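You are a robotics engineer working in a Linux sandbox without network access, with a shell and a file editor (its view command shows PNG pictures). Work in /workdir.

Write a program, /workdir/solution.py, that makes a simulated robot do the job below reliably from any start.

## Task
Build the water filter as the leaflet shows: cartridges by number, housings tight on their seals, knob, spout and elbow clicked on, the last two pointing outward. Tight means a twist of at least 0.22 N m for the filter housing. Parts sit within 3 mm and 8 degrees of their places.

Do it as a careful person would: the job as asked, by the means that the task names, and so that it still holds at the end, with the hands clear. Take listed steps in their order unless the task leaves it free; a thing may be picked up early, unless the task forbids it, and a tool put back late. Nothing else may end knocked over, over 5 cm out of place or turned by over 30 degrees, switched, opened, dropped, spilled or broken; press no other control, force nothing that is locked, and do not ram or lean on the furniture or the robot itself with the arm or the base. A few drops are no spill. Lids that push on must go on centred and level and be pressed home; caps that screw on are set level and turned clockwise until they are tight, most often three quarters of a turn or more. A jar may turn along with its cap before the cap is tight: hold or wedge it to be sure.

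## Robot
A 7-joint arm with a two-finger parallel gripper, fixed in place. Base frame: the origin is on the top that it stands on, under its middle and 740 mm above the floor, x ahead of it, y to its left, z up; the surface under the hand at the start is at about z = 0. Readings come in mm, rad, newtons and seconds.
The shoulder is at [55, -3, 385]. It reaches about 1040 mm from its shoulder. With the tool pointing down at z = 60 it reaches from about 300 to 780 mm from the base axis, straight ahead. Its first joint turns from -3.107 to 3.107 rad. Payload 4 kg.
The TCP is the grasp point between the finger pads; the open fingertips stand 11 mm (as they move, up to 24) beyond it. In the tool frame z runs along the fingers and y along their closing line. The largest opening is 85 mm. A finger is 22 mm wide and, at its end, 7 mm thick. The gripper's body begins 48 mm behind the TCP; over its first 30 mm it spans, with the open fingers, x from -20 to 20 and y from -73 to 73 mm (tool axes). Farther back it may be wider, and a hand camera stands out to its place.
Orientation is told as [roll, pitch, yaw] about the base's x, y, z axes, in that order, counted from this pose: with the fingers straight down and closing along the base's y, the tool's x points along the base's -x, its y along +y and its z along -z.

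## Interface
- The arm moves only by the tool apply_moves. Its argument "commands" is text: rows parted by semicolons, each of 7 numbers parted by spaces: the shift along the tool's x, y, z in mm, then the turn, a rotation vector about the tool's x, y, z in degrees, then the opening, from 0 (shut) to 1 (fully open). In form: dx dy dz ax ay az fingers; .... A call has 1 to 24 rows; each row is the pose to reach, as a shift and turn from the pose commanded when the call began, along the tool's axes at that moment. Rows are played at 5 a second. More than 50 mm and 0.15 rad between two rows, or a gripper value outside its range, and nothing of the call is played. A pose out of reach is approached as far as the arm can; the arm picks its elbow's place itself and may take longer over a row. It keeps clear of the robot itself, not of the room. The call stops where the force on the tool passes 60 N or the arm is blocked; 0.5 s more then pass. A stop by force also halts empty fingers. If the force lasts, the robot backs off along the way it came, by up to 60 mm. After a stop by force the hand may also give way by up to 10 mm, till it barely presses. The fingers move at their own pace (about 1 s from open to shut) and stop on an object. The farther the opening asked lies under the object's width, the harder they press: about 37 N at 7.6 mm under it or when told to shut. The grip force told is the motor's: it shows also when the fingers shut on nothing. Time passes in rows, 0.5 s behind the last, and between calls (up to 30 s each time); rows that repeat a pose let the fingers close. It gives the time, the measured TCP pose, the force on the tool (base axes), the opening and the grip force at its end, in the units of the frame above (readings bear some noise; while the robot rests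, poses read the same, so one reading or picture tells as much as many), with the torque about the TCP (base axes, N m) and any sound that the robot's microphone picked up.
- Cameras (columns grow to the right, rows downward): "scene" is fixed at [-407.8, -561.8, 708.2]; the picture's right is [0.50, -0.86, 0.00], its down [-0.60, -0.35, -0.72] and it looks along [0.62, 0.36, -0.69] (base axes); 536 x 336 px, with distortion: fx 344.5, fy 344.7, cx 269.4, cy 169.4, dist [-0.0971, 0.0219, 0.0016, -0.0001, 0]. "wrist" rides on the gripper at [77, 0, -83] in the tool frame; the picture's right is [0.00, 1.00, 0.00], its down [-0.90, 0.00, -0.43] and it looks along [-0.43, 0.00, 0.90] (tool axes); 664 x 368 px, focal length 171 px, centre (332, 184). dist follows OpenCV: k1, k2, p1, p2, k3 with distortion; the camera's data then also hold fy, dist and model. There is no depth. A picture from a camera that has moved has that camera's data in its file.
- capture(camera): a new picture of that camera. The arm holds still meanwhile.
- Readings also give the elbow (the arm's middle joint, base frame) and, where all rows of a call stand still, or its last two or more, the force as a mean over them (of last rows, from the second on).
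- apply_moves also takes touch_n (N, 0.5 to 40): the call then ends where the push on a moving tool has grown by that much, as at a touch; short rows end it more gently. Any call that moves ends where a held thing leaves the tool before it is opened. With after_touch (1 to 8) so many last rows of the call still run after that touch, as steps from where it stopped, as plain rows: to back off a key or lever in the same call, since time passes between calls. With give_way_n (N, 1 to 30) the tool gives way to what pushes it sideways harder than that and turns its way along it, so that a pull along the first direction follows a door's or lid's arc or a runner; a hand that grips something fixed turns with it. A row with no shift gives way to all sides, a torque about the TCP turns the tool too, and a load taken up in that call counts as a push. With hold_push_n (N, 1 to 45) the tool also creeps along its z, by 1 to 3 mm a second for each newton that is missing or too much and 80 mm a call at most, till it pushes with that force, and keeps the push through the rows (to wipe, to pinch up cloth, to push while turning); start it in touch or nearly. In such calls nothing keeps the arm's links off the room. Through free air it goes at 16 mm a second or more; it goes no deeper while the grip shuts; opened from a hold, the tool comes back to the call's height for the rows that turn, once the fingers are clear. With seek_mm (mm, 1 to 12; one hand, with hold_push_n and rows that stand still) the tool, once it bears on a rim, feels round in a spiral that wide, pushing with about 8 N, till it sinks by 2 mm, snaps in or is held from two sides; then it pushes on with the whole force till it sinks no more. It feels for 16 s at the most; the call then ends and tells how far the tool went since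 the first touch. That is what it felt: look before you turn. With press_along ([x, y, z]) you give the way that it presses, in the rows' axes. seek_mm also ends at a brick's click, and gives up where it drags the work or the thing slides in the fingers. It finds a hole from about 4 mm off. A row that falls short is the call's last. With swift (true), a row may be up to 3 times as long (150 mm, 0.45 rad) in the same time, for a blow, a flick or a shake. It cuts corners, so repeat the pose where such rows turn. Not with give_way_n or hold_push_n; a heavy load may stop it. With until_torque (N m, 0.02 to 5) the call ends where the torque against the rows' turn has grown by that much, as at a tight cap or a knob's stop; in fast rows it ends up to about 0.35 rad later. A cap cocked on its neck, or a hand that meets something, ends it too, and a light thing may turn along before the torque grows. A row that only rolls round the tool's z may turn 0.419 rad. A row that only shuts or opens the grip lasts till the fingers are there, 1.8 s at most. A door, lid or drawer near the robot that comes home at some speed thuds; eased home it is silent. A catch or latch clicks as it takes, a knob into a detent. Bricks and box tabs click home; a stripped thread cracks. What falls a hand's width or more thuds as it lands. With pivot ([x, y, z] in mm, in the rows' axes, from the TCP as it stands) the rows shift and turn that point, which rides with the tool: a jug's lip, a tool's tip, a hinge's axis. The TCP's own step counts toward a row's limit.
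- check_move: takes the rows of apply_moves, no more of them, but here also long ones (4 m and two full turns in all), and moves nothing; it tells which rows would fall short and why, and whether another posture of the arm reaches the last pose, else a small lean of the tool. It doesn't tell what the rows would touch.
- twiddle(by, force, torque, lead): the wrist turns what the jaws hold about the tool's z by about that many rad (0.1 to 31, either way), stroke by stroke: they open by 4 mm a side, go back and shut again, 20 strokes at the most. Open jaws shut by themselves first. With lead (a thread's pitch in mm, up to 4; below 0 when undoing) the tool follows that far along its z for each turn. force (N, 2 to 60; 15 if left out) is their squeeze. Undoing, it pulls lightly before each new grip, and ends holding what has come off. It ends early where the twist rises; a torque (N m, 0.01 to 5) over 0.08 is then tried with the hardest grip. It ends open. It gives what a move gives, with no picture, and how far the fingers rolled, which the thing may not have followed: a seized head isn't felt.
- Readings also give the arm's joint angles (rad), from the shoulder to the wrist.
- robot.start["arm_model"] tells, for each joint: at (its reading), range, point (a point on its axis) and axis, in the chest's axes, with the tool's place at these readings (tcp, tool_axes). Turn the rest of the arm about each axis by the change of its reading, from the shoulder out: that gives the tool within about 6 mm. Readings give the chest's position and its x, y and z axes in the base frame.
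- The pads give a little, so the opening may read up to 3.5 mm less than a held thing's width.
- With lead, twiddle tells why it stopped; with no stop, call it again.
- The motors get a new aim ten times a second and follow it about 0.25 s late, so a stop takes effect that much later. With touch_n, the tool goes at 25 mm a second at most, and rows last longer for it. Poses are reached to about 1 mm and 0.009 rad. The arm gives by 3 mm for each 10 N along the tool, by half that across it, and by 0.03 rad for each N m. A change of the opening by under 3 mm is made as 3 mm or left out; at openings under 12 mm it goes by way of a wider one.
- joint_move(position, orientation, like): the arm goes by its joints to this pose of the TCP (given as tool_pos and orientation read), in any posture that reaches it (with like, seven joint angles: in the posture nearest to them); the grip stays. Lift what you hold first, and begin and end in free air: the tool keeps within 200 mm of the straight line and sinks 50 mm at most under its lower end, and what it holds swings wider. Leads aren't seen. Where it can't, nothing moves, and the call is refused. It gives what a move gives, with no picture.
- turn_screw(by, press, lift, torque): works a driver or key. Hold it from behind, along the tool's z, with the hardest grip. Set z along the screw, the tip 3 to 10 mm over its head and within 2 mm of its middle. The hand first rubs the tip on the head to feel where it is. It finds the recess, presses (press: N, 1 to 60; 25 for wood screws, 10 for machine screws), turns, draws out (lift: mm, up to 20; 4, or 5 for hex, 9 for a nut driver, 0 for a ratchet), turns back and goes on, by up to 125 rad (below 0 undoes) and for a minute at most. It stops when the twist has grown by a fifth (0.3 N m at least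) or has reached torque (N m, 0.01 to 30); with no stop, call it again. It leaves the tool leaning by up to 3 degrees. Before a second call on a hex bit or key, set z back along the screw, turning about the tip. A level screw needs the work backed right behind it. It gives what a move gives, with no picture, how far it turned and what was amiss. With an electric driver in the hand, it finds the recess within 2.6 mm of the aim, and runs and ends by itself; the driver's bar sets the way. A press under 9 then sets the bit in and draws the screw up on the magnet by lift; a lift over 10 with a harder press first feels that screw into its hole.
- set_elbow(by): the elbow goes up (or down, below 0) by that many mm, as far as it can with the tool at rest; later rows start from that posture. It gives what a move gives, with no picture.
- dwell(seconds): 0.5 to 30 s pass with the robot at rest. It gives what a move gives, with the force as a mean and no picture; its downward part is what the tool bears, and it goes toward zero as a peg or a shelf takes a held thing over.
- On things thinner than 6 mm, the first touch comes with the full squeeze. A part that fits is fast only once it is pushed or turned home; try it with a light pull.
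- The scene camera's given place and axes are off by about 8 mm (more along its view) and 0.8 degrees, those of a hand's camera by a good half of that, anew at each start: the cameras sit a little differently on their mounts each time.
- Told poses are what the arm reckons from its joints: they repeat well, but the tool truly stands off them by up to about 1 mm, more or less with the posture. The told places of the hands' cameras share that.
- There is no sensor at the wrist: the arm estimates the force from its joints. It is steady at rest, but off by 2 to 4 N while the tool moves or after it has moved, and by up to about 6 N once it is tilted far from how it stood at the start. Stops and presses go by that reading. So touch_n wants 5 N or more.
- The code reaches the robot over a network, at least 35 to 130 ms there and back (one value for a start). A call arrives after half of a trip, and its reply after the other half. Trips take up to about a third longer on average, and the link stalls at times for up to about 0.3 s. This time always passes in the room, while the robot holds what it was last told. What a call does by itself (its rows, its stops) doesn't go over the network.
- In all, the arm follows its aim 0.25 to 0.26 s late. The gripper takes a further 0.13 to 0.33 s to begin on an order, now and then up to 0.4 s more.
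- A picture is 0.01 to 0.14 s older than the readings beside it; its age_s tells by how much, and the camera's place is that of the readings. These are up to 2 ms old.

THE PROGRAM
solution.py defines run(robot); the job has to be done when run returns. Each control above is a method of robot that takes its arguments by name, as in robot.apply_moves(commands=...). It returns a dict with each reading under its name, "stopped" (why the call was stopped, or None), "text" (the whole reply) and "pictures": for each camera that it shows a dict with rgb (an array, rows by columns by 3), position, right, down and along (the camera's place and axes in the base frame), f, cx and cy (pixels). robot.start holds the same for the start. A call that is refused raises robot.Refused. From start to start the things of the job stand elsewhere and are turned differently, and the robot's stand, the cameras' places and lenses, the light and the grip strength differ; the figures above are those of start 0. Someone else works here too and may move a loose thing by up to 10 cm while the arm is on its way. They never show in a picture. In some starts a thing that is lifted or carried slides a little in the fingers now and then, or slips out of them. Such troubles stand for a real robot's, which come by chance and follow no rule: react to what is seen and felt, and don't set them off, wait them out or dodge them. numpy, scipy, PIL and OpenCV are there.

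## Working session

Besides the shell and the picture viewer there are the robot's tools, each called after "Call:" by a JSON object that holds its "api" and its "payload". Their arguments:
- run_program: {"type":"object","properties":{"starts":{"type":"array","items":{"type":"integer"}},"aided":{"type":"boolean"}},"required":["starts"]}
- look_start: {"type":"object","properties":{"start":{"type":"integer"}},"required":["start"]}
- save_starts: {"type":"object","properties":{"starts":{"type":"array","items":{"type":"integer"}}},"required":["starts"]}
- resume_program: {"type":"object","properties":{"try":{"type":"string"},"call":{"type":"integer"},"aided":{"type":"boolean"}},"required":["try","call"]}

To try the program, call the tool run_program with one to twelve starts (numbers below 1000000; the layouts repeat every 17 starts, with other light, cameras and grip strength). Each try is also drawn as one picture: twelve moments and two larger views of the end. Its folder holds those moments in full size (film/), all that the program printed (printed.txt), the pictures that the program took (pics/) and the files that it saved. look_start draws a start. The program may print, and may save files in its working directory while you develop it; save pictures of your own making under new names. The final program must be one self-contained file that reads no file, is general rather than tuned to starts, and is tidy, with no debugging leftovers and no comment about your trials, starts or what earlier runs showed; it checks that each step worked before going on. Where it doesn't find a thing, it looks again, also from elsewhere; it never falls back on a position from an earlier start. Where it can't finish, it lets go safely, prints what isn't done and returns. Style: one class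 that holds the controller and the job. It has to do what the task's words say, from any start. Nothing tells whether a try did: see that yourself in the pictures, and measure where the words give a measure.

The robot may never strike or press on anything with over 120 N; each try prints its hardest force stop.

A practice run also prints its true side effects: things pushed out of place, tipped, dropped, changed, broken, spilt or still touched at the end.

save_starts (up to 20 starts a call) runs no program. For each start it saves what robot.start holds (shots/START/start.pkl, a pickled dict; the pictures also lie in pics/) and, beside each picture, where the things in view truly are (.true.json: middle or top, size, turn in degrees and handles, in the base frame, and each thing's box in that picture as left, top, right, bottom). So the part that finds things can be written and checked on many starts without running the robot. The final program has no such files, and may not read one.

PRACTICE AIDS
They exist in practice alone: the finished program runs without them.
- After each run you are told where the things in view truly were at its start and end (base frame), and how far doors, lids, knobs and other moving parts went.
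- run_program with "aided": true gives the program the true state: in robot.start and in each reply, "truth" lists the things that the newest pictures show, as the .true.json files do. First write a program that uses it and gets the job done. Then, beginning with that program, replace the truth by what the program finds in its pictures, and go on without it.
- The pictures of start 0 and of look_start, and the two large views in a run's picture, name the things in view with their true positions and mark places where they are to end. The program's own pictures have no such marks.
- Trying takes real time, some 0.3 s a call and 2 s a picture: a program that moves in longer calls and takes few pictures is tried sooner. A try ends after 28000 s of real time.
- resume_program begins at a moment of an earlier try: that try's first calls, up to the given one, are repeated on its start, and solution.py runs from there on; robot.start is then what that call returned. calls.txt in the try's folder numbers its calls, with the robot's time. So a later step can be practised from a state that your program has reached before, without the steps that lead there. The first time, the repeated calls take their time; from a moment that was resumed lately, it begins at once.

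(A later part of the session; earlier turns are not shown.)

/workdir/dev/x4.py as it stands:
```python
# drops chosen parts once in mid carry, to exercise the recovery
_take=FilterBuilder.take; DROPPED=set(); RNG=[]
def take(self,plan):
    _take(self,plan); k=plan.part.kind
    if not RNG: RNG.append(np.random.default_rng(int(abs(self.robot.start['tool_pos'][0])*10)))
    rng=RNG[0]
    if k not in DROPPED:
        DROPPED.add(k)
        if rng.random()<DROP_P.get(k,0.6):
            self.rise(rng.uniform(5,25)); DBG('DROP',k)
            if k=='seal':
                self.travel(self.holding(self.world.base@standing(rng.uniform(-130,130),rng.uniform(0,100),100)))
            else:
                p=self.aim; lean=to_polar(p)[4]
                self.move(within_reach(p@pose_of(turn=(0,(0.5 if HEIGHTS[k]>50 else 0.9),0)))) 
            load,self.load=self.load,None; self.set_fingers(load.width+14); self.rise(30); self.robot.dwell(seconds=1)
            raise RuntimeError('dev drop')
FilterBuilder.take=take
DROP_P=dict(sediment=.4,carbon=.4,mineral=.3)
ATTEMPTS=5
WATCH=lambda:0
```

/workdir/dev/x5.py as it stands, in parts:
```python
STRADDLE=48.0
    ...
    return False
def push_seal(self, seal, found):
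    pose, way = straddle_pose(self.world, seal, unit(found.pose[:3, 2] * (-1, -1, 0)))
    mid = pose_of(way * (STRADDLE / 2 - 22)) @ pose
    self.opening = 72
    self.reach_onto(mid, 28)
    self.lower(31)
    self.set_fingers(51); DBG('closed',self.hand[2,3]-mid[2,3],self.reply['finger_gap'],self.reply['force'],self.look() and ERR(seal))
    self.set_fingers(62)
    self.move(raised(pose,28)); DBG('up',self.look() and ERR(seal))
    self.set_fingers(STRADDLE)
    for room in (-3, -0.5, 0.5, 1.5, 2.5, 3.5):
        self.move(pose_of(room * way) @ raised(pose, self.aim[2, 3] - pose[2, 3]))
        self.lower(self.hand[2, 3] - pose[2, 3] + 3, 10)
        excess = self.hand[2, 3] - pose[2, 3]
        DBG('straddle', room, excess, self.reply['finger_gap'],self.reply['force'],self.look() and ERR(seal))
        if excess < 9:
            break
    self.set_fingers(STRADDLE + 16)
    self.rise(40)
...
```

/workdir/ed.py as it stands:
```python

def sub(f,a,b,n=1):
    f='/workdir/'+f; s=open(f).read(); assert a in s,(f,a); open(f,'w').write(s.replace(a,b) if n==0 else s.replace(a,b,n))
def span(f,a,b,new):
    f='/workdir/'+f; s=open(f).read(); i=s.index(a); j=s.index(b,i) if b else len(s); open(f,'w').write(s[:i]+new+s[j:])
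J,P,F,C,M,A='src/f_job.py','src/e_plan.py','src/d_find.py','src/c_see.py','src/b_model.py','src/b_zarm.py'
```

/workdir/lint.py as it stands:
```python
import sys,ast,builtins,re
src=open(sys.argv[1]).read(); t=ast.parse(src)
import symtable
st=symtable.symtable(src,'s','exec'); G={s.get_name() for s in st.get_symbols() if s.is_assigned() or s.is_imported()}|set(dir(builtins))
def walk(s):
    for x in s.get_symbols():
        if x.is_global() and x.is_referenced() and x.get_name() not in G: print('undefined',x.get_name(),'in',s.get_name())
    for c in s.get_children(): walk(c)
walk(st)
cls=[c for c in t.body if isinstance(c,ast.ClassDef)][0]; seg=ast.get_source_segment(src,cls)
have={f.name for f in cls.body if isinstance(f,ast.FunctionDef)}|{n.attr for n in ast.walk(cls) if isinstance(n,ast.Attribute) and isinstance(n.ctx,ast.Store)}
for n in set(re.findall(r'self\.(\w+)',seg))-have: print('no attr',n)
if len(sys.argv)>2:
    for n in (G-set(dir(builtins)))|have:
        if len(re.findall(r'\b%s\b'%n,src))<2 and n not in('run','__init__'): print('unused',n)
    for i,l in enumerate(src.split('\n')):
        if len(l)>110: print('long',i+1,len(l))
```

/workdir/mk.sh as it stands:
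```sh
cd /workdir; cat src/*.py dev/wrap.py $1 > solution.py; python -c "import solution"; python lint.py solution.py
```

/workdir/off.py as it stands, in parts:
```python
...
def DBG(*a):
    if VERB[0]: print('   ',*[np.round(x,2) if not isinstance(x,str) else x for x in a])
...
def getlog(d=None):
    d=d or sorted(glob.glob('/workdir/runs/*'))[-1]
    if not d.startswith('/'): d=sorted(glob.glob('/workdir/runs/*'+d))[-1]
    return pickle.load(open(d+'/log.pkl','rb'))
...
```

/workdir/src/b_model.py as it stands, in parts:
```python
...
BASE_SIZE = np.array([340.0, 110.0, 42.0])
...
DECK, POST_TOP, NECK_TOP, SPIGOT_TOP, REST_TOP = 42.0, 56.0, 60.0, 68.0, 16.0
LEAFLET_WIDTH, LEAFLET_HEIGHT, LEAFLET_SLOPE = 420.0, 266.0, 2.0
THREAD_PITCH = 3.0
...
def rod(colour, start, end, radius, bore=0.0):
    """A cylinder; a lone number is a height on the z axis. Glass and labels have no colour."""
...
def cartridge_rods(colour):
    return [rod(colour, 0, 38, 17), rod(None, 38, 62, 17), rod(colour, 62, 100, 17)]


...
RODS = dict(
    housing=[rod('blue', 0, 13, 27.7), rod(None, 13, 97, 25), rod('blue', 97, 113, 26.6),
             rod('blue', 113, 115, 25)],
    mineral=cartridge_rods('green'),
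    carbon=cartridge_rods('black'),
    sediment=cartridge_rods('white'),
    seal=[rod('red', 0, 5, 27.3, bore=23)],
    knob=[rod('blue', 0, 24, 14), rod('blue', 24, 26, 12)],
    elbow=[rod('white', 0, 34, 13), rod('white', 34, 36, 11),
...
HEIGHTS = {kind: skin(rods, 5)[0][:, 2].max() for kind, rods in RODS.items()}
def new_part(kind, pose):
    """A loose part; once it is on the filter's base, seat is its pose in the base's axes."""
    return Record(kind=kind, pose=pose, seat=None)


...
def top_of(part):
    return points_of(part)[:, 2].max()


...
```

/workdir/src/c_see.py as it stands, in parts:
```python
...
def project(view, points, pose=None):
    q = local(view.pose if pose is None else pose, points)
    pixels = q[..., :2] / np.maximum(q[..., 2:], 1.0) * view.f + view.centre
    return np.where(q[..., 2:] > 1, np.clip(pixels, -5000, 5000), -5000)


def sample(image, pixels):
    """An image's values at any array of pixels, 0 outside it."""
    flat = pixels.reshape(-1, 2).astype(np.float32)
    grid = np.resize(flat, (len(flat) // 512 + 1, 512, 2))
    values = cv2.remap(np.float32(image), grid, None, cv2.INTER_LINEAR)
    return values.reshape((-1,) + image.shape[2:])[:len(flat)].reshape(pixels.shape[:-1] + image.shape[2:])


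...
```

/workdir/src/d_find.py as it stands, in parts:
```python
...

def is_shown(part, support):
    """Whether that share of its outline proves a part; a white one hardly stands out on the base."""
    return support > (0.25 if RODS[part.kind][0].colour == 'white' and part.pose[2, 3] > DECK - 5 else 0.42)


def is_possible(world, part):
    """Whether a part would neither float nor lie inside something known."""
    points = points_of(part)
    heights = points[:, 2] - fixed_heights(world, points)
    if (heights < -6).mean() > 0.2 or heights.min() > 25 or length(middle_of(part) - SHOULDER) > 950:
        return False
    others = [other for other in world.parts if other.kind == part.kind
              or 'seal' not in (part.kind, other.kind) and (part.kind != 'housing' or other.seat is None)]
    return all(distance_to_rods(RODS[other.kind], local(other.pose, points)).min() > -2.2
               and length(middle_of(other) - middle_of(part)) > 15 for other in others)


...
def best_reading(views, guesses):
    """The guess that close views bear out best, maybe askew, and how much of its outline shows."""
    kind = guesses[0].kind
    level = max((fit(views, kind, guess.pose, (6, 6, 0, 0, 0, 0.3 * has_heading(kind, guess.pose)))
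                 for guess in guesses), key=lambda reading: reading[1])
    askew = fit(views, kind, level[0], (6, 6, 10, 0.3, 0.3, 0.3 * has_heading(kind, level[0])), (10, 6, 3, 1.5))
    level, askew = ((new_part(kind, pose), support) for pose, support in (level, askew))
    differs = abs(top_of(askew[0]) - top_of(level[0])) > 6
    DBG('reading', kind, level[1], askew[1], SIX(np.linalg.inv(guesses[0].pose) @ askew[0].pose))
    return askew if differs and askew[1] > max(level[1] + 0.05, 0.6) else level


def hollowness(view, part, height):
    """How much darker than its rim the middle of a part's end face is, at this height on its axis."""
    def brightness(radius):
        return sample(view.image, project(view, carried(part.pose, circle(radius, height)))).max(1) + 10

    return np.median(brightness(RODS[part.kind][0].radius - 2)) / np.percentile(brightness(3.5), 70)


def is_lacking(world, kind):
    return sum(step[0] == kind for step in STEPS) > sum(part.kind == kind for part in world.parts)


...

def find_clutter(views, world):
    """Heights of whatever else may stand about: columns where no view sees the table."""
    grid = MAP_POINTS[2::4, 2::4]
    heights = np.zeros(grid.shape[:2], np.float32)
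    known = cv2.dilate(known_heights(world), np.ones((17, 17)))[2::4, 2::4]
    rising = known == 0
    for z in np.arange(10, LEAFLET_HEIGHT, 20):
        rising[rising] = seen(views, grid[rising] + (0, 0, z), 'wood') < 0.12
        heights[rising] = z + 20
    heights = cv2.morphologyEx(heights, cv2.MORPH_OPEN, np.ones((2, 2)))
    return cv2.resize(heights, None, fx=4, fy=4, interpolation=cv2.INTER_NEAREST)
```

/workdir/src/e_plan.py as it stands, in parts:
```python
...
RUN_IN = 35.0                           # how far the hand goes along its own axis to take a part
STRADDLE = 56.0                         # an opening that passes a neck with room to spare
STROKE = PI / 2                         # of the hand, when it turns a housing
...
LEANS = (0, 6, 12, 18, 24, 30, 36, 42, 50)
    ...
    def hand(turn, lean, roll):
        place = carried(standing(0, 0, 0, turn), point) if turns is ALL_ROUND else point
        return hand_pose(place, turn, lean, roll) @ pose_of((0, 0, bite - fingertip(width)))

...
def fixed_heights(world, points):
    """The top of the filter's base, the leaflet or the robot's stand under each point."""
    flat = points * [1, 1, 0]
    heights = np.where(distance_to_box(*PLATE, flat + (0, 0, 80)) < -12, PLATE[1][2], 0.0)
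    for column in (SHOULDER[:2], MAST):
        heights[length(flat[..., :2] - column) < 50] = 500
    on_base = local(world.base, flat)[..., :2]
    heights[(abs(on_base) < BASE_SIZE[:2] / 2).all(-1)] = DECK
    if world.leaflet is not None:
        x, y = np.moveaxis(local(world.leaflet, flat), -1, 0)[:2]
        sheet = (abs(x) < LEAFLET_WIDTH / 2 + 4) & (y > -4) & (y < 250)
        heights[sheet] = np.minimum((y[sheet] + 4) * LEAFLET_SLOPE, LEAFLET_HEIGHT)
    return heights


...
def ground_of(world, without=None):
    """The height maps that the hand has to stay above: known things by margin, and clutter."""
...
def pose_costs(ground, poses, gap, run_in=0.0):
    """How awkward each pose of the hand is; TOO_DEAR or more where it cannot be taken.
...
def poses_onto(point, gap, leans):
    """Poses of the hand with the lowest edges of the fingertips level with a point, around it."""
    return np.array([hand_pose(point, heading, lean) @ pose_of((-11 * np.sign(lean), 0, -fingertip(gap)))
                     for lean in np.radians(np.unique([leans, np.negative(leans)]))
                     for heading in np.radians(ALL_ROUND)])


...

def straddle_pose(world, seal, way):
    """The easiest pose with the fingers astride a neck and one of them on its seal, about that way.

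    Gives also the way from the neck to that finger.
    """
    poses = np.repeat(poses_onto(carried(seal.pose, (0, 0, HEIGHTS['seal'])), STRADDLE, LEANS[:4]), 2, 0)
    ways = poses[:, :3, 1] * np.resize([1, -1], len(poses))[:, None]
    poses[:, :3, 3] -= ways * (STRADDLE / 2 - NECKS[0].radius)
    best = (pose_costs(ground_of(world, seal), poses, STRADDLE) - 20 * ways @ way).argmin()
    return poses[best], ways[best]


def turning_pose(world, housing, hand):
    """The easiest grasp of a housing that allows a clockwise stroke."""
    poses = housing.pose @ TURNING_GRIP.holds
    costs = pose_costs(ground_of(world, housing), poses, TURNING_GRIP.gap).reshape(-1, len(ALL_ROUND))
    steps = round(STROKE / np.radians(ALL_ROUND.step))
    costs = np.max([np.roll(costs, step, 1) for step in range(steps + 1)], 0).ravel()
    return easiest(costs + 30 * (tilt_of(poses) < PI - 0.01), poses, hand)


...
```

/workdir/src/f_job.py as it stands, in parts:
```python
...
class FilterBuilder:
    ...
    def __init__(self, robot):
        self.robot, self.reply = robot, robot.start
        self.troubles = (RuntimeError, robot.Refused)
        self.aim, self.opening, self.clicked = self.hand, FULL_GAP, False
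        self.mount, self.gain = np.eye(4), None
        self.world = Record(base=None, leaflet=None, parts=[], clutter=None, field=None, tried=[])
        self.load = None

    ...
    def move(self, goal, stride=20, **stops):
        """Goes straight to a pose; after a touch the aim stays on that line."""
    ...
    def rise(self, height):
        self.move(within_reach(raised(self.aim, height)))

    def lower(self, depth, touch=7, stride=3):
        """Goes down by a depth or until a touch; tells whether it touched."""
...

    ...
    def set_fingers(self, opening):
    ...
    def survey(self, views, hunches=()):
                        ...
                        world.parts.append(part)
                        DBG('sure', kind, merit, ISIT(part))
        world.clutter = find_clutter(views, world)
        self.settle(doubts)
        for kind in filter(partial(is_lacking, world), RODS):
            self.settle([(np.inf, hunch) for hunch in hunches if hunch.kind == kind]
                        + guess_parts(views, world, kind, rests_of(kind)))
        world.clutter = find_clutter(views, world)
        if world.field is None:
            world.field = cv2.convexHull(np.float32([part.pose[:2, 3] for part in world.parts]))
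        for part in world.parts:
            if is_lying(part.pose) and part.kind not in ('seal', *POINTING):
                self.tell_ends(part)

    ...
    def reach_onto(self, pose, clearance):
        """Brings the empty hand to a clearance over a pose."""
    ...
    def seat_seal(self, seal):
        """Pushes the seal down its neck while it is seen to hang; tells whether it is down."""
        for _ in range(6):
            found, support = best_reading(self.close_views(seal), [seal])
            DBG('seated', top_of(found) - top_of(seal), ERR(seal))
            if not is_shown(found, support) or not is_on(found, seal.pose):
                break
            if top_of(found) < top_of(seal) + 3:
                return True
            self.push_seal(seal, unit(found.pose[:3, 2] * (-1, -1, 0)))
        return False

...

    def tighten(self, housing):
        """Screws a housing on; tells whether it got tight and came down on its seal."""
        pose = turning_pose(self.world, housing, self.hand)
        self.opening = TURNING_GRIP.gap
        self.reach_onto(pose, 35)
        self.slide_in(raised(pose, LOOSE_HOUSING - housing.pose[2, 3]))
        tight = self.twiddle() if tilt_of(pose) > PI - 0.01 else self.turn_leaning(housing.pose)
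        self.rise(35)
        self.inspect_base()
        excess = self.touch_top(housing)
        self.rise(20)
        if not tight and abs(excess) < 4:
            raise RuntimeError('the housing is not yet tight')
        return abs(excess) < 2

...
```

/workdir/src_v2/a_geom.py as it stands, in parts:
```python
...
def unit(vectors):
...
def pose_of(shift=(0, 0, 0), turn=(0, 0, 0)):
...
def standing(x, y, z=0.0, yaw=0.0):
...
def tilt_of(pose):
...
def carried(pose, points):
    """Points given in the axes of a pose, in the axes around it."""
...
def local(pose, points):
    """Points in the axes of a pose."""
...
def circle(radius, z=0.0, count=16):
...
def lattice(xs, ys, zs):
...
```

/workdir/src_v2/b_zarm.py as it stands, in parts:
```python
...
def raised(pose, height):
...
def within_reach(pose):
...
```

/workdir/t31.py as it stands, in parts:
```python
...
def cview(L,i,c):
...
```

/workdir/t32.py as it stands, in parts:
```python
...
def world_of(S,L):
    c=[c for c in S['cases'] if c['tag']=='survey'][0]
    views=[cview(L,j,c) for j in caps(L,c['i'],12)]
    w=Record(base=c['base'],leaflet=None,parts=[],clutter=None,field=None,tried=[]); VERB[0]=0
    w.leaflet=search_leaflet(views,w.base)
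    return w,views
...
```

```bash
cd /workdir && python - <<'E'
exec(open('off.py').read())
for s in (0,3,12):
    S,L=getlog(f'026_start{s}'); print([t for l in L if l[0]=='capture' for t in l[2]['truth'] if t['name']=='seal rest'][0])
E
cat > /tmp/e.py <<'E'
exec(open('/workdir/ed.py').read())
span(P,"def straddle_pose(","def turning_pose",'''def straddle_pose(world, seal, way):
    """The easiest pose with the fingertips on a seal astride its neck, closing about along a way."""
    poses = poses_onto(carried(seal.pose, (0, 0, HEIGHTS['seal'])), STRADDLE, LEANS[:4])
    return poses[(pose_costs(ground_of(world, seal), poses, 70) - 20 * abs(poses[:, :3, 1] @ way)).argmin()]


''')
sub(P,"STRADDLE = 56.0                         # an opening that passes a neck with room to spare","STRADDLE = 48.0                         # an opening that passes a neck but not its seal")
sub(J,"            self.push_seal(seal, unit(found.pose[:3, 2] * (-1, -1, 0)))","            self.push_seal(seal, unit(found.pose[:3, 2] * (-1, -1, 0)))")
span(J,"    def push_seal(","    def tighten",'''    def push_seal(self, seal, uphill):
        """Centres a hanging seal between the fingers, then pushes it down, its high side first."""
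        pose = straddle_pose(self.world, seal, uphill)
        uphill = pose[:3, 1] * np.sign(pose[:3, 1] @ uphill)
        self.opening = STRADDLE + 22
        self.reach_onto(pose, 28)
        self.lower(31)
        self.set_fingers(STRADDLE + 3)
        self.set_fingers(STRADDLE + 14)
        self.move(raised(pose, 28))
        self.set_fingers(STRADDLE)
        for shift in (-5, -1.5, -0.5, 0.5, 1.5):
            self.move(pose_of(shift * uphill) @ raised(pose, self.aim[2, 3] - pose[2, 3] + 1))
            self.lower(self.hand[2, 3] - pose[2, 3] + 3, 10)
            DBG('straddle', shift, self.hand[2, 3] - pose[2, 3])
            if self.hand[2, 3] - pose[2, 3] < 5:
                break
        self.set_fingers(STRADDLE + 14)
        self.rise(40)

''')
sub(M,"return [rod(colour, 0, 38, 17),","return [rod(colour, 0, 38, 17, bore=5),")
sub(M,"rod('blue', 0, 13, 27.7)","rod('blue', 0, 13, 27.7, bore=23)")
sub(M,"rod('blue', 0, 24, 14)","rod('blue', 0, 24, 14, bore=5)")
span(F,"def hollowness(","def is_lacking",'''def hollowness(view, part, height):
    """How much darker than its rim the middle of a part's end face is, at this height on its axis."""
    def brightness(radius):
        rings = lattice((-1.5, 0, 1.5), (-1.5, 0, 1.5), range(-3, 4)).reshape(-1, 1, 3) + circle(radius, height)
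        return sample(view.image, project(view, carried(part.pose, rings))).max(-1) + 10

    foot = RODS[part.kind][0]
    return (np.median(brightness((foot.radius + foot.bore) / 2), 1) / brightness(0.6 * foot.bore).max(1)).max()


''')
span(F,"    differs = abs(top_of(askew","    DBG('reading'",'''    differs = abs(tilt_of(askew[0].pose) - tilt_of(level[0].pose)) > 0.15
    if kind == 'seal':
        differs = abs(top_of(askew[0]) - top_of(level[0])) > 6
''')
span(F,"def is_shown(","def is_possible",'''def is_shown(part, support):
    """Whether that share of its outline proves a part; the elbow hardly stands out on the base."""
    return support > (0.3 if part.kind == 'elbow' and part.pose[2, 3] > DECK - 5 else 0.42)


''')
E
python /tmp/e.py; cat >> t38.py <<'E'
for d in sys.argv[1:]:
    S,L=getlog(d); print(d,[(c['kind'][:3],c['i'],round(float(hollowness(cview(L,c['i'],c),new_part(c['kind'],c['pose']),float(c['tag'][3:]))),2)) for c in S['cases'] if c['tag'].startswith('end')])
E
python t38.py 027_start1 027_start5
```

```text
{'name': 'seal rest', 'centre': [176.0, -358.0, 8.0], 'size': [250.0, 44.0, 16.0], 'yaw': -142.0, 'tilt': 0, 'foot_top_z': [0.0, 16.0]}
{'name': 'seal rest', 'centre': [555.0, 17.0, 8.0], 'size': [250.0, 44.0, 16.0], 'yaw': -44.0, 'tilt': 0, 'foot_top_z': [0.0, 16.0]}
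{'name': 'seal rest', 'centre': [405.0, 259.0, 8.0], 'size': [250.0, 44.0, 16.0], 'yaw': -86.0, 'tilt': 0, 'foot_top_z': [0.0, 16.0]}
027_start1 [('car', 239, 1.98), ('car', 242, 0.39), ('kno', 459, 1.77), ('kno', 461, 1.04)]
027_start5 [('sed', 245, 0.97), ('sed', 249, 2.64), ('sed', 340, 2.47), ('sed', 344, 1.0)]
```

```bash
cd /workdir && cat > /tmp/e.py <<'E'
exec(open('/workdir/ed.py').read())
sub(M,"LEAFLET_WIDTH, LEAFLET_HEIGHT","REST_SIZE = np.array([250.0, 44.0])\nLEAFLET_WIDTH, LEAFLET_HEIGHT")
sub(F,"def find_clutter(",'''def find_rest(world):
    """The pose of the wooden rest under the row of seals, or None."""
    row = np.array([part.pose[:2, 3] for part in world.parts
                    if part.kind == 'seal' and abs(part.pose[2, 3] - REST_TOP) < 3])
    if len(row) < 2:
        return None
    x, y = np.linalg.svd(row - row.mean(0))[2][0]
    return standing(*row.mean(0), 0, np.arctan2(y, x))


def find_clutter(''')
sub(P,"""The top of the filter's base, the leaflet or the robot's stand under each point.""","""The top of the robot's stand, the seals' rest, the filter's base or the leaflet under each point.""")
sub(P,'''    on_base = local(world.base, flat)[..., :2]
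    heights[(abs(on_base) < BASE_SIZE[:2] / 2).all(-1)] = DECK
''','''    for pose, size, top in ((world.rest, REST_SIZE, REST_TOP - 1.5), (world.base, BASE_SIZE[:2], DECK)):
        if pose is not None:
            heights[(abs(local(pose, flat)[..., :2]) < size / 2).all(-1)] = top
''')
sub(J,"Record(base=None, leaflet=None, parts","Record(base=None, leaflet=None, rest=None, parts")
sub(J,'''        if world.field is None:
            world.field = cv2.convexHull(np.float32([part.pose[:2, 3] for part in world.parts]))
''','''        if world.field is None:
            places = [world.base[:2, 3]] + [part.pose[:2, 3] for part in world.parts]
            world.field, world.rest = cv2.convexHull(np.float32(places)), find_rest(world)
''')
sub('dev/x4.py','DROP_P=dict(','DROP_P=dict(seal=.5,elbow=.8,spout=.9,housing=.8,')
sub('dev/x4.py','''self.move(within_reach(p@pose_of(turn=(0,(0.5 if HEIGHTS[k]>50 else 0.9),0))))''','''self.move(within_reach(p@pose_of(turn=(0.5*(k=='spout'),dict(spout=0,housing=0.65,knob=0.8,elbow=0.8).get(k,0.5),0))))''')
sub('t32.py','leaflet=None,','leaflet=None,rest=None,')
E
python /tmp/e.py; ./mk.sh dev/x4.py; sed -i 's/leaflet=\([a-zA-Z_]*\),/leaflet=\1,rest=None,/' t10.py; cat t10.py | head -30
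```

```text
exec(open('off.py').read())
W=pickle.load(open('data/worlds.pkl','rb'))
for s,w in [(int(a),W[int(a)]) for a in sys.argv[1:]] or W.items():
    if s==14:
        V,T=load(s); w.parts.append(Record(kind='spout',pose=[p for k,p in tparts(T) if k=='spout'][0],seat=None))
    w.field=cv2.convexHull(np.float32([p.pose[:2,3] for p in w.parts]))
    t0=time.time(); out=[]; w.tried=[]
    for kind,seat in STEPS:
      for it in range(3):
        pl=min([plan_carry(w,p,raised(w.base@seat,dict(seal=19,housing=6).get(kind,0))) for p in w.parts if p.kind==kind and p.seat is None],key=lambda p:p.cost); p=pl.part
        if pl.cost>4.5 or kind in POINTING: out.append('%s %.0f/%.0f,%.0f@%d%s'%(kind[:4],pl.cost,*np.degrees(to_polar(p.pose@pl.take)[4:]),pl.grip.point[2],'' if pl.spot is None else '>%d'%length(pl.spot[:3,3]-p.pose[:3,3])))
        if pl.spot is None: break
        p.pose=pl.spot
      p.pose=w.base@seat; p.seat=seat
    print(s,' '.join(out),'t',round(time.time()-t0,1))
```

Call:
{"api": "run_program", "payload": {"starts": [2,5,6,9,13,16], "aided": true}}

```text
start 2: the program ran to its end; ended at 2111 s after 926 calls; force stops 0; side effects: none; picture: runs/032_start2/film.png
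truly, at the start (base frame, mm): water filter base middle [357.0, -251.0, 34.0], turned -174.0 degrees; housing seal middle [478.0, -395.0, 19.0], turned 174.0 degrees; sediment cartridge middle [608.0, -287.0, 50.0], turned -55.0 degrees; housing seal middle [388.0, -386.0, 19.0], turned 174.0 degrees; carbon cartridge middle [602.0, -105.0, 50.0], turned -133.0 degrees; housing seal middle [299.0, -377.0, 19.0], turned 174.0 degrees; mineral cartridge middle [608.0, -353.0, 50.0], turned -113.0 degrees; filter housing middle [212.0, -91.0, 58.0], turned 58.0 degrees; filter housing middle [37.0, -246.0, 58.0], turned 149.0 degrees; filter housing middle [43.0, -366.0, 58.0], turned 178.0 degrees; gooseneck spout middle [-28.0, -163.0, 65.0], turned -159.0 degrees; inlet elbow middle [754.0, -281.0, 18.0], turned 88.0 degrees; flow knob middle [716.0, -192.0, 13.0], turned -95.0 degrees
truly, at the end (base frame, mm): water filter base middle [356.0, -250.0, 34.0], turned -174.0 degrees; mineral cartridge middle [272.0, -266.0, 92.0], turned -110.0 degrees; filter housing middle [272.0, -266.0, 104.0], turned 109.0 degrees; filter housing middle [441.0, -250.0, 104.0], turned -158.0 degrees; filter housing middle [357.0, -258.0, 104.0], turned -13.0 degrees; gooseneck spout middle [-28.0, -163.0, 65.0], turned -159.0 degrees; inlet elbow middle [785.0, -230.0, 11.0], turned -167.0 degrees; flow knob middle [208.0, -237.0, 55.0], turned 82.0 degrees; seal rest middle [389.0, -386.0, 8.0], turned 174.0 degrees; leaflet middle [322.0, -549.0, 133.0], turned -179.0 degrees

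start 5: the program ran to its end; ended at 784 s after 354 calls; force stops 0; side effects: none; picture: runs/032_start5/film.png
truly, at the start (base frame, mm): water filter base middle [65.0, -316.0, 34.0], turned -143.0 degrees; housing seal middle [196.0, -370.0, 19.0], turned -124.0 degrees; sediment cartridge middle [276.0, -336.0, 50.0], turned 71.0 degrees; housing seal middle [146.0, -444.0, 19.0], turned -124.0 degrees; carbon cartridge middle [183.0, -112.0, 50.0], turned -1.0 degrees; housing seal middle [95.0, -519.0, 19.0], turned -124.0 degrees; mineral cartridge middle [301.0, -222.0, 50.0], turned -54.0 degrees; filter housing middle [-264.0, -373.0, 58.0], turned -133.0 degrees; filter housing middle [-103.0, -513.0, 58.0], turned -62.0 degrees; filter housing middle [62.0, -651.0, 58.0], turned 164.0 degrees; gooseneck spout middle [-308.0, -471.0, 65.0], turned 111.0 degrees; inlet elbow middle [274.0, -128.0, 18.0], turned -44.0 degrees; flow knob middle [430.0, -259.0, 13.0], turned -19.0 degrees; seal rest middle [146.0, -444.0, 8.0], turned -124.0 degrees; leaflet middle [314.0, -520.0, 133.0], turned -135.0 degrees
truly, at the end (base frame, mm): water filter base middle [65.0, -316.0, 34.0], turned -143.0 degrees; housing seal middle [-1.0, -445.0, 26.0], turned -7.0 degrees; sediment cartridge middle [276.0, -336.0, 50.0], turned 71.0 degrees; housing seal middle [137.0, -271.0, 45.0], turned -77.0 degrees; carbon cartridge middle [183.0, -112.0, 50.0], turned -1.0 degrees; housing seal middle [69.0, -322.0, 45.0], turned -83.0 degrees; mineral cartridge middle [301.0, -222.0, 50.0], turned -54.0 degrees; filter housing middle [-264.0, -373.0, 58.0], turned -133.0 degrees; filter housing middle [-103.0, -513.0, 58.0], turned -62.0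 degrees; filter housing middle [62.0, -651.0, 58.0], turned 164.0 degrees; gooseneck spout middle [-308.0, -471.0, 65.0], turned 111.0 degrees; inlet elbow middle [274.0, -128.0, 18.0], turned -44.0 degrees; flow knob middle [430.0, -259.0, 13.0], turned -19.0 degrees; seal rest middle [145.0, -444.0, 8.0], turned -124.0 degrees; leaflet middle [314.0, -520.0, 133.0], turned -135.0 degrees

start 6: the program ran to its end; ended at 1406 s after 641 calls; force stops 0; side effects: none; picture: runs/032_start6/film.png
truly, at the start (base frame, mm): water filter base middle [296.0, -129.0, 34.0], turned -92.0 degrees; housing seal middle [414.0, -86.0, 19.0], turned -94.0 degrees; sediment cartridge middle [310.0, 80.0, 50.0], turned -171.0 degrees; housing seal middle [408.0, -176.0, 19.0], turned -94.0 degrees; carbon cartridge middle [178.0, 94.0, 50.0], turned 159.0 degrees; housing seal middle [402.0, -266.0, 19.0], turned -94.0 degrees; mineral cartridge middle [499.0, 102.0, 50.0], turned 132.0 degrees; filter housing middle [120.0, -301.0, 58.0], turned 57.0 degrees; filter housing middle [251.0, -371.0, 58.0], turned -88.0 degrees; filter housing middle [396.0, -498.0, 58.0], turned 29.0 degrees; gooseneck spout middle [154.0, -386.0, 65.0], turned -170.0 degrees; inlet elbow middle [255.0, 200.0, 18.0], turned 102.0 degrees; flow knob middle [342.0, 144.0, 13.0], turned 160.0 degrees; leaflet middle [568.0, -158.0, 133.0], turned -87.0 degrees; seal rest middle [408.0, -176.0, 8.0], turned -94.0 degrees
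truly, at the end (base frame, mm): water filter base middle [293.0, -129.0, 34.0], turned -92.0 degrees; sediment cartridge middle [304.0, -44.0, 92.0], turned 160.0 degrees; carbon cartridge middle [302.0, -129.0, 92.0], turned 90.0 degrees; mineral cartridge middle [299.0, -214.0, 92.0], turned -37.0 degrees; filter housing middle [304.0, -44.0, 104.0], turned 117.0 degrees; filter housing middle [299.0, -214.0, 104.0], turned -116.0 degrees; filter housing middle [301.0, -129.0, 104.0], turned 7.0 degrees; gooseneck spout middle [154.0, -386.0, 65.0], turned -170.0 degrees; inlet elbow middle [306.0, 24.0, 60.0], turned -93.0 degrees; flow knob middle [262.0, -274.0, 55.0], turned -17.0 degrees; seal rest middle [409.0, -176.0, 8.0], turned -94.0 degrees; leaflet middle [568.0, -158.0, 133.0], turned -87.0 degrees

start 9: the program ran to its end; ended at 669 s after 363 calls; force stops 0; side effects: none; picture: runs/032_start9/film.png
truly, at the start (base frame, mm): water filter base middle [389.0, 65.0, 34.0], turned -126.0 degrees; housing seal middle [607.0, 40.0, 19.0], turned -134.0 degrees; sediment cartridge middle [704.0, 121.0, 50.0], turned -148.0 degrees; housing seal middle [545.0, -25.0, 19.0], turned -134.0 degrees; carbon cartridge middle [572.0, 249.0, 50.0], turned 33.0 degrees; housing seal middle [483.0, -90.0, 19.0], turned -134.0 degrees; mineral cartridge middle [766.0, 201.0, 50.0], turned 72.0 degrees; filter housing middle [204.0, -100.0, 58.0], turned -151.0 degrees; filter housing middle [281.0, -153.0, 58.0], turned -137.0 degrees; filter housing middle [311.0, -294.0, 58.0], turned -7.0 degrees; gooseneck spout middle [186.0, -212.0, 65.0], turned -112.0 degrees; inlet elbow middle [487.0, 313.0, 18.0], turned -111.0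 degrees; flow knob middle [606.0, 177.0, 13.0], turned 83.0 degrees; leaflet middle [639.0, -155.0, 133.0], turned -133.0 degrees
truly, at the end (base frame, mm): water filter base middle [389.0, 65.0, 34.0], turned -126.0 degrees; housing seal middle [346.0, -8.0, 45.0], turned 124.0 degrees; sediment cartridge middle [445.0, 129.0, 92.0], turned -148.0 degrees; housing seal middle [394.0, 60.0, 45.0], turned -140.0 degrees; carbon cartridge middle [508.0, 294.0, 17.0], turned -58.0 degrees; housing seal middle [444.0, 130.0, 45.0], turned -113.0 degrees; mineral cartridge middle [766.0, 201.0, 50.0], turned 72.0 degrees; filter housing middle [204.0, -100.0, 58.0], turned -151.0 degrees; filter housing middle [281.0, -153.0, 58.0], turned -137.0 degrees; filter housing middle [311.0, -294.0, 58.0], turned -7.0 degrees; gooseneck spout middle [186.0, -212.0, 65.0], turned -112.0 degrees; inlet elbow middle [483.0, 319.0, 18.0], turned -116.0 degrees; flow knob middle [606.0, 177.0, 13.0], turned 83.0 degrees; seal rest middle [544.0, -20.0, 8.0], turned -133.0 degrees; leaflet middle [639.0, -155.0, 133.0], turned -133.0 degrees

start 13: the program ran to its end; ended at 953 s after 465 calls; force stops 0; side effects: none; picture: runs/032_start13/film.png
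truly, at the start (base frame, mm): water filter base middle [420.0, -78.0, 34.0], turned -33.0 degrees; housing seal middle [456.0, 113.0, 19.0], turned -52.0 degrees; sediment cartridge middle [295.0, 144.0, 50.0], turned -154.0 degrees; housing seal middle [511.0, 42.0, 19.0], turned -52.0 degrees; carbon cartridge middle [233.0, 169.0, 50.0], turned -17.0 degrees; housing seal middle [566.0, -30.0, 19.0], turned -52.0 degrees; mineral cartridge middle [400.0, 256.0, 50.0], turned -52.0 degrees; filter housing middle [572.0, -274.0, 58.0], turned -37.0 degrees; filter housing middle [672.0, -170.0, 58.0], turned 49.0 degrees; filter housing middle [815.0, -218.0, 58.0], turned 55.0 degrees; gooseneck spout middle [699.0, -266.0, 65.0], turned 102.0 degrees; inlet elbow middle [145.0, 117.0, 18.0], turned 166.0 degrees; flow knob middle [336.0, 270.0, 13.0], turned 139.0 degrees; seal rest middle [511.0, 42.0, 8.0], turned -52.0 degrees; leaflet middle [658.0, 120.0, 133.0], turned -45.0 degrees
truly, at the end (base frame, mm): water filter base middle [420.0, -78.0, 34.0], turned -33.0 degrees; housing seal middle [353.0, -26.0, 45.0], turned -35.0 degrees; sediment cartridge middle [295.0, 144.0, 50.0], turned -154.0 degrees; housing seal middle [538.0, -41.0, 28.0], turned -70.0 degrees; carbon cartridge middle [233.0, 169.0, 50.0], turned -17.0 degrees; housing seal middle [425.0, -71.0, 45.0], turned 34.0 degrees; mineral cartridge middle [400.0, 256.0, 50.0], turned -52.0 degrees; filter housing middle [572.0, -274.0, 58.0], turned -37.0 degrees; filter housing middle [672.0, -170.0, 58.0], turned 49.0 degrees; filter housing middle [815.0, -218.0, 58.0], turned 55.0 degrees; gooseneck spout middle [699.0, -266.0, 65.0], turned 102.0 degrees; inlet elbow middle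 [145.0, 117.0, 18.0], turned 166.0 degrees; flow knob middle [336.0, 270.0, 13.0], turned 139.0 degrees; seal rest middle [512.0, 42.0, 8.0], turned -52.0 degrees; leaflet middle [658.0, 120.0, 133.0], turned -45.0 degrees

start 16: the program ran to its end; ended at 723 s after 332 calls; force stops 0; side effects: none; picture: runs/032_start16/film.png
truly, at the start (base frame, mm): water filter base middle [165.0, -219.0, 34.0], turned -133.0 degrees; housing seal middle [309.0, -251.0, 19.0], turned -132.0 degrees; sediment cartridge middle [285.0, -3.0, 50.0], turned -143.0 degrees; housing seal middle [248.0, -317.0, 19.0], turned -132.0 degrees; carbon cartridge middle [363.0, -31.0, 50.0], turned 28.0 degrees; housing seal middle [188.0, -384.0, 19.0], turned -132.0 degrees; mineral cartridge middle [386.0, -176.0, 50.0], turned -48.0 degrees; filter housing middle [-1.0, -188.0, 58.0], turned 180.0 degrees; filter housing middle [-73.0, -325.0, 58.0], turned -130.0 degrees; filter housing middle [69.0, -562.0, 58.0], turned -135.0 degrees; gooseneck spout middle [-189.0, -337.0, 65.0], turned 144.0 degrees; inlet elbow middle [401.0, 50.0, 18.0], turned -83.0 degrees; flow knob middle [514.0, -78.0, 13.0], turned -16.0 degrees; leaflet middle [394.0, -402.0, 133.0], turned -132.0 degrees; seal rest middle [248.0, -317.0, 8.0], turned -132.0 degrees
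truly, at the end (base frame, mm): water filter base middle [165.0, -219.0, 34.0], turned -133.0 degrees; housing seal middle [309.0, -251.0, 19.0], turned -132.0 degrees; sediment cartridge middle [285.0, -3.0, 50.0], turned -143.0 degrees; housing seal middle [229.0, -162.0, 45.0], turned -51.0 degrees; carbon cartridge middle [363.0, -31.0, 50.0], turned 28.0 degrees; housing seal middle [213.0, -267.0, 26.0], turned -126.0 degrees; mineral cartridge middle [386.0, -176.0, 50.0], turned -48.0 degrees; filter housing middle [-1.0, -188.0, 58.0], turned 180.0 degrees; filter housing middle [-73.0, -325.0, 58.0], turned -130.0 degrees; filter housing middle [69.0, -562.0, 58.0], turned -135.0 degrees; gooseneck spout middle [-189.0, -337.0, 65.0], turned 144.0 degrees; inlet elbow middle [401.0, 50.0, 18.0], turned -83.0 degrees; flow knob middle [514.0, -78.0, 13.0], turned -16.0 degrees; seal rest middle [249.0, -317.0, 8.0], turned -132.0 degrees; leaflet middle [394.0, -402.0, 133.0], turned -132.0 degrees
```

```bash
cd /workdir && ls && wc -l src/*.py && cat rec.sh rep.sh mk.sh dev/x4.py dev/wrap.py
```

```text
c1.py
calls.py
data
dev
ed.py
fitbase.py
last.sh
lay.py
lay.txt
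lint.py
m2.py
mk.sh
mkstate.py
mont.py
off.py
out.sh
p1.npy
pics
rec.sh
rep.sh
runs
shots
solution.py
src
src_v1
src_v2
start0
t1.py
t10.py
t11.py
t12.py
t13.py
t2.py
t20.py
t21.py
t22.py
t23.py
t24.py
t25.py
t3.py
t30.py
t31.py
t32.py
t33.py
t34.py
t35.py
t36.py
t37.py
t38.py
t39.py
t4.py
t40.py
t5.py
t6.py
t7.py
t8.py
t9.py
v
vt.py
   77 src/a_geom.py
  131 src/b_model.py
   98 src/b_zarm.py
  224 src/c_see.py
  237 src/d_find.py
  331 src/e_plan.py
  541 src/f_job.py
 1639 total
grep -E "DROP|Trouble|TROUBLE|doubt|end |plan.* 0$|TEXT|Error|DONE|${2:-zzzz}" runs/$1/o.txt | grep -v "dev drop" | cut -c1-${3:-125}
# short report on the runs of the last call(s)
cd /workdir; n=${1:-$(ls runs | tail -1 | cut -c1-3)}
for d in $(ls -dv runs/${n}_*); do echo "## $d"; grep -E "Trouble|Giving|MOVED|sure.*FALSE|TROUBLE|TEXT|REFUSED|DONE|END|Error|stroke|probe \[[^0]|probe \[0 [^0]|HEARD [^s]|guess.* 1$|${2:-zzzz}" $d/o.txt | cut -c1-170; done
cd /workdir; cat src/*.py dev/wrap.py $1 > solution.py; python -c "import solution"; python lint.py solution.py
# drops chosen parts once in mid carry, to exercise the recovery
_take=FilterBuilder.take; DROPPED=set(); RNG=[]
def take(self,plan):
    _take(self,plan); k=plan.part.kind
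    if not RNG: RNG.append(np.random.default_rng(int(abs(self.robot.start['tool_pos'][0])*10)))
    rng=RNG[0]
    if k not in DROPPED:
        DROPPED.add(k)
        if rng.random()<DROP_P.get(k,0.6):
            self.rise(rng.uniform(5,25)); DBG('DROP',k)
            if k=='seal':
                self.travel(self.holding(self.world.base@standing(rng.uniform(-130,130),rng.uniform(0,100),100)))
            else:
                p=self.aim; lean=to_polar(p)[4]
                self.move(within_reach(p@pose_of(turn=(0.5*(k=='spout'),dict(spout=0,housing=0.65,knob=0.8,elbow=0.8).get(k,0.5),0)))) 
            load,self.load=self.load,None; self.set_fingers(load.width+14); self.rise(30); self.robot.dwell(seconds=1)
            raise RuntimeError('dev drop')
FilterBuilder.take=take
DROP_P=dict(seal=.5,elbow=.8,spout=.9,housing=.8,sediment=.4,carbon=.4,mineral=.3)
ATTEMPTS=5
WATCH=lambda:0
# ---- dev wrapper
import sys, pickle, traceback, time
TRUTH=[[]]; LOG=[]
def FMT(x):
    if isinstance(x,str): return x
    x=np.asarray(x,float)
    return '%.3g'%round(float(x),2) if x.ndim==0 else '['+' '.join('%.4g'%round(v,2 if abs(v)<10 else 1) for v in x.ravel())+']'
def DBG(*a): print('%3d'%len(LOG),*[FMT(x) for x in a])
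def SIX(T): return np.r_[T[:3,3],Rotation.from_matrix(T[:3,:3]).as_rotvec(degrees=True)].round(1)
NAME={'filter housing':'housing','mineral cartridge':'mineral','sediment cartridge':'sediment','carbon cartridge':'carbon','housing seal':'seal','flow knob':'knob','inlet elbow':'elbow','gooseneck spout':'spout'}
def ERR(part,frame=None):
    T=[t for t in TRUTH[0] if NAME.get(t['name'])==part.kind]
    if not T: return ''
    c=carried(part.pose,(dict(elbow=8.5,spout=19.5).get(part.kind,0),0,HEIGHTS[part.kind]/2)); t=min(T,key=lambda t:length(t['centre']-c)); d=t['centre']-c
    if frame is not None: d=d@frame[:3,:3]
    return 'true '+FMT(d.round(1))+' tilt %s'%t.get('tilt')+(' yaw %.0f'%np.degrees(wrap(np.radians(t['yaw'])+PI*(part.kind=='elbow')-yaw_of(part.pose))) if part.kind in POINTING else '')
CASES=[]
def CASE(tag,job,part):
    CASES.append(dict(tag=tag,i=len(LOG),kind=part.kind,pose=part.pose,mount=job.mount,gain=job.gain,gap=job.reply['finger_gap'],hand=job.hand,base=job.world.base)); return ''
def WHERE(kind): return ' '.join('%s tilt %s;'%(FMT(t['centre']),t['tilt']) for t in TRUTH[0] if NAME.get(t['name'])==kind)
def FINAL():
    b=[t for t in TRUTH[0] if 'base' in t['name']][0]; B=standing(*b['centre'][:2],0,np.radians(b['yaw'])); out=[]
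    for k,seat in STEPS[3:]:
        c=carried(B@seat,(dict(elbow=8.5,spout=19.5).get(k,0),0,HEIGHTS[k]/2)); T=[t for t in TRUTH[0] if NAME.get(t['name'])==k]
        if not T: out.append(k[:3]+' ?'); continue
        t=min(T,key=lambda t:length(t['centre']-c)); out.append('%s %.0f'%(k[:3],length(t['centre']-c))+('/t%d'%t['tilt'] if t['tilt'] else '')+('/y%.0f'%np.degrees(wrap(np.radians(t['yaw']-b['yaw']))) if k in POINTING else ''))
    return ' '.join(out)
KNOWN={}; NEXTRA=[0]
def EXTRA(merit):
    NEXTRA[0]+=merit>0.6; return False
def ISIT(part):
    c=middle_of(part); d=[length(c[:2]-p[:2]) for n,v in KNOWN.items() if NAME.get(n)==part.kind for p in v]
    return 'REAL' if d and min(d)<26 else 'FALSE'
def WATCH():
    for t in TRUTH[0]:
        k=KNOWN.setdefault(t['name'],[]); c=np.array(t['centre'],float)
        if all(length(c-p)>6 for p in k):
            if len(k)>=(3 if 'housing' in t['name'] else 1) and t['foot_top_z'][0]<20 and len(LOG)>52 and t['name']!='leaflet':
                DBG('MOVED',t['name'],min(k,key=lambda p:length(c-p)),c,'tilt',t.get('tilt') or 0)
            k.append(c)
class Proxy:
    def __init__(s,r): s.r=r; s.start=r.start; s.Refused=r.Refused
    def __getattr__(s,n):
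        def f(**k):
            try: r=getattr(s.r,n)(**k)
            except s.Refused as e: LOG.append((n,k,str(e))); DBG('REFUSED',n,str(e)); raise
            LOG.append((n,k,{**r,'pictures':{c:{**p,'rgb':cv2.imencode('.png',p['rgb'])[1]} for c,p in (r.get('pictures') or {}).items()}}))
            if n=='capture': TRUTH[0]=r.get('truth') or []; WATCH()
            if r.get('heard'): DBG('HEARD',str(r['heard']))
            if 'out of reach' in r['text'] or r.get('stopped') and 'as much as was asked' not in r['stopped'] and n not in('twiddle','set_elbow'): n=='set_elbow' or DBG('TEXT',n,str(r['stopped'] or [l for l in r['text'].split('\n') if 'out of reach' in l])[:110])
            return r
        return f
_run=run
def run(robot):
    if 'replay' not in type(robot).__dict__: sys.stdout=open('o.txt','w',buffering=1)
    t0=time.process_time()
    try: _run(Proxy(robot))
    except Exception: print(traceback.format_exc()[-700:])
    print('END calls',len(LOG),'cpu %.0f'%(time.process_time()-t0),'time',[l[2]['time_s'] for l in LOG if 'time_s' in l[2]][-1])
    if 'replay' not in type(robot).__dict__: pickle.dump(({k:v for k,v in robot.start.items() if k!='pictures'}|dict(cases=CASES),LOG),open('log.pkl','wb'))
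ATTEMPTS=4
```

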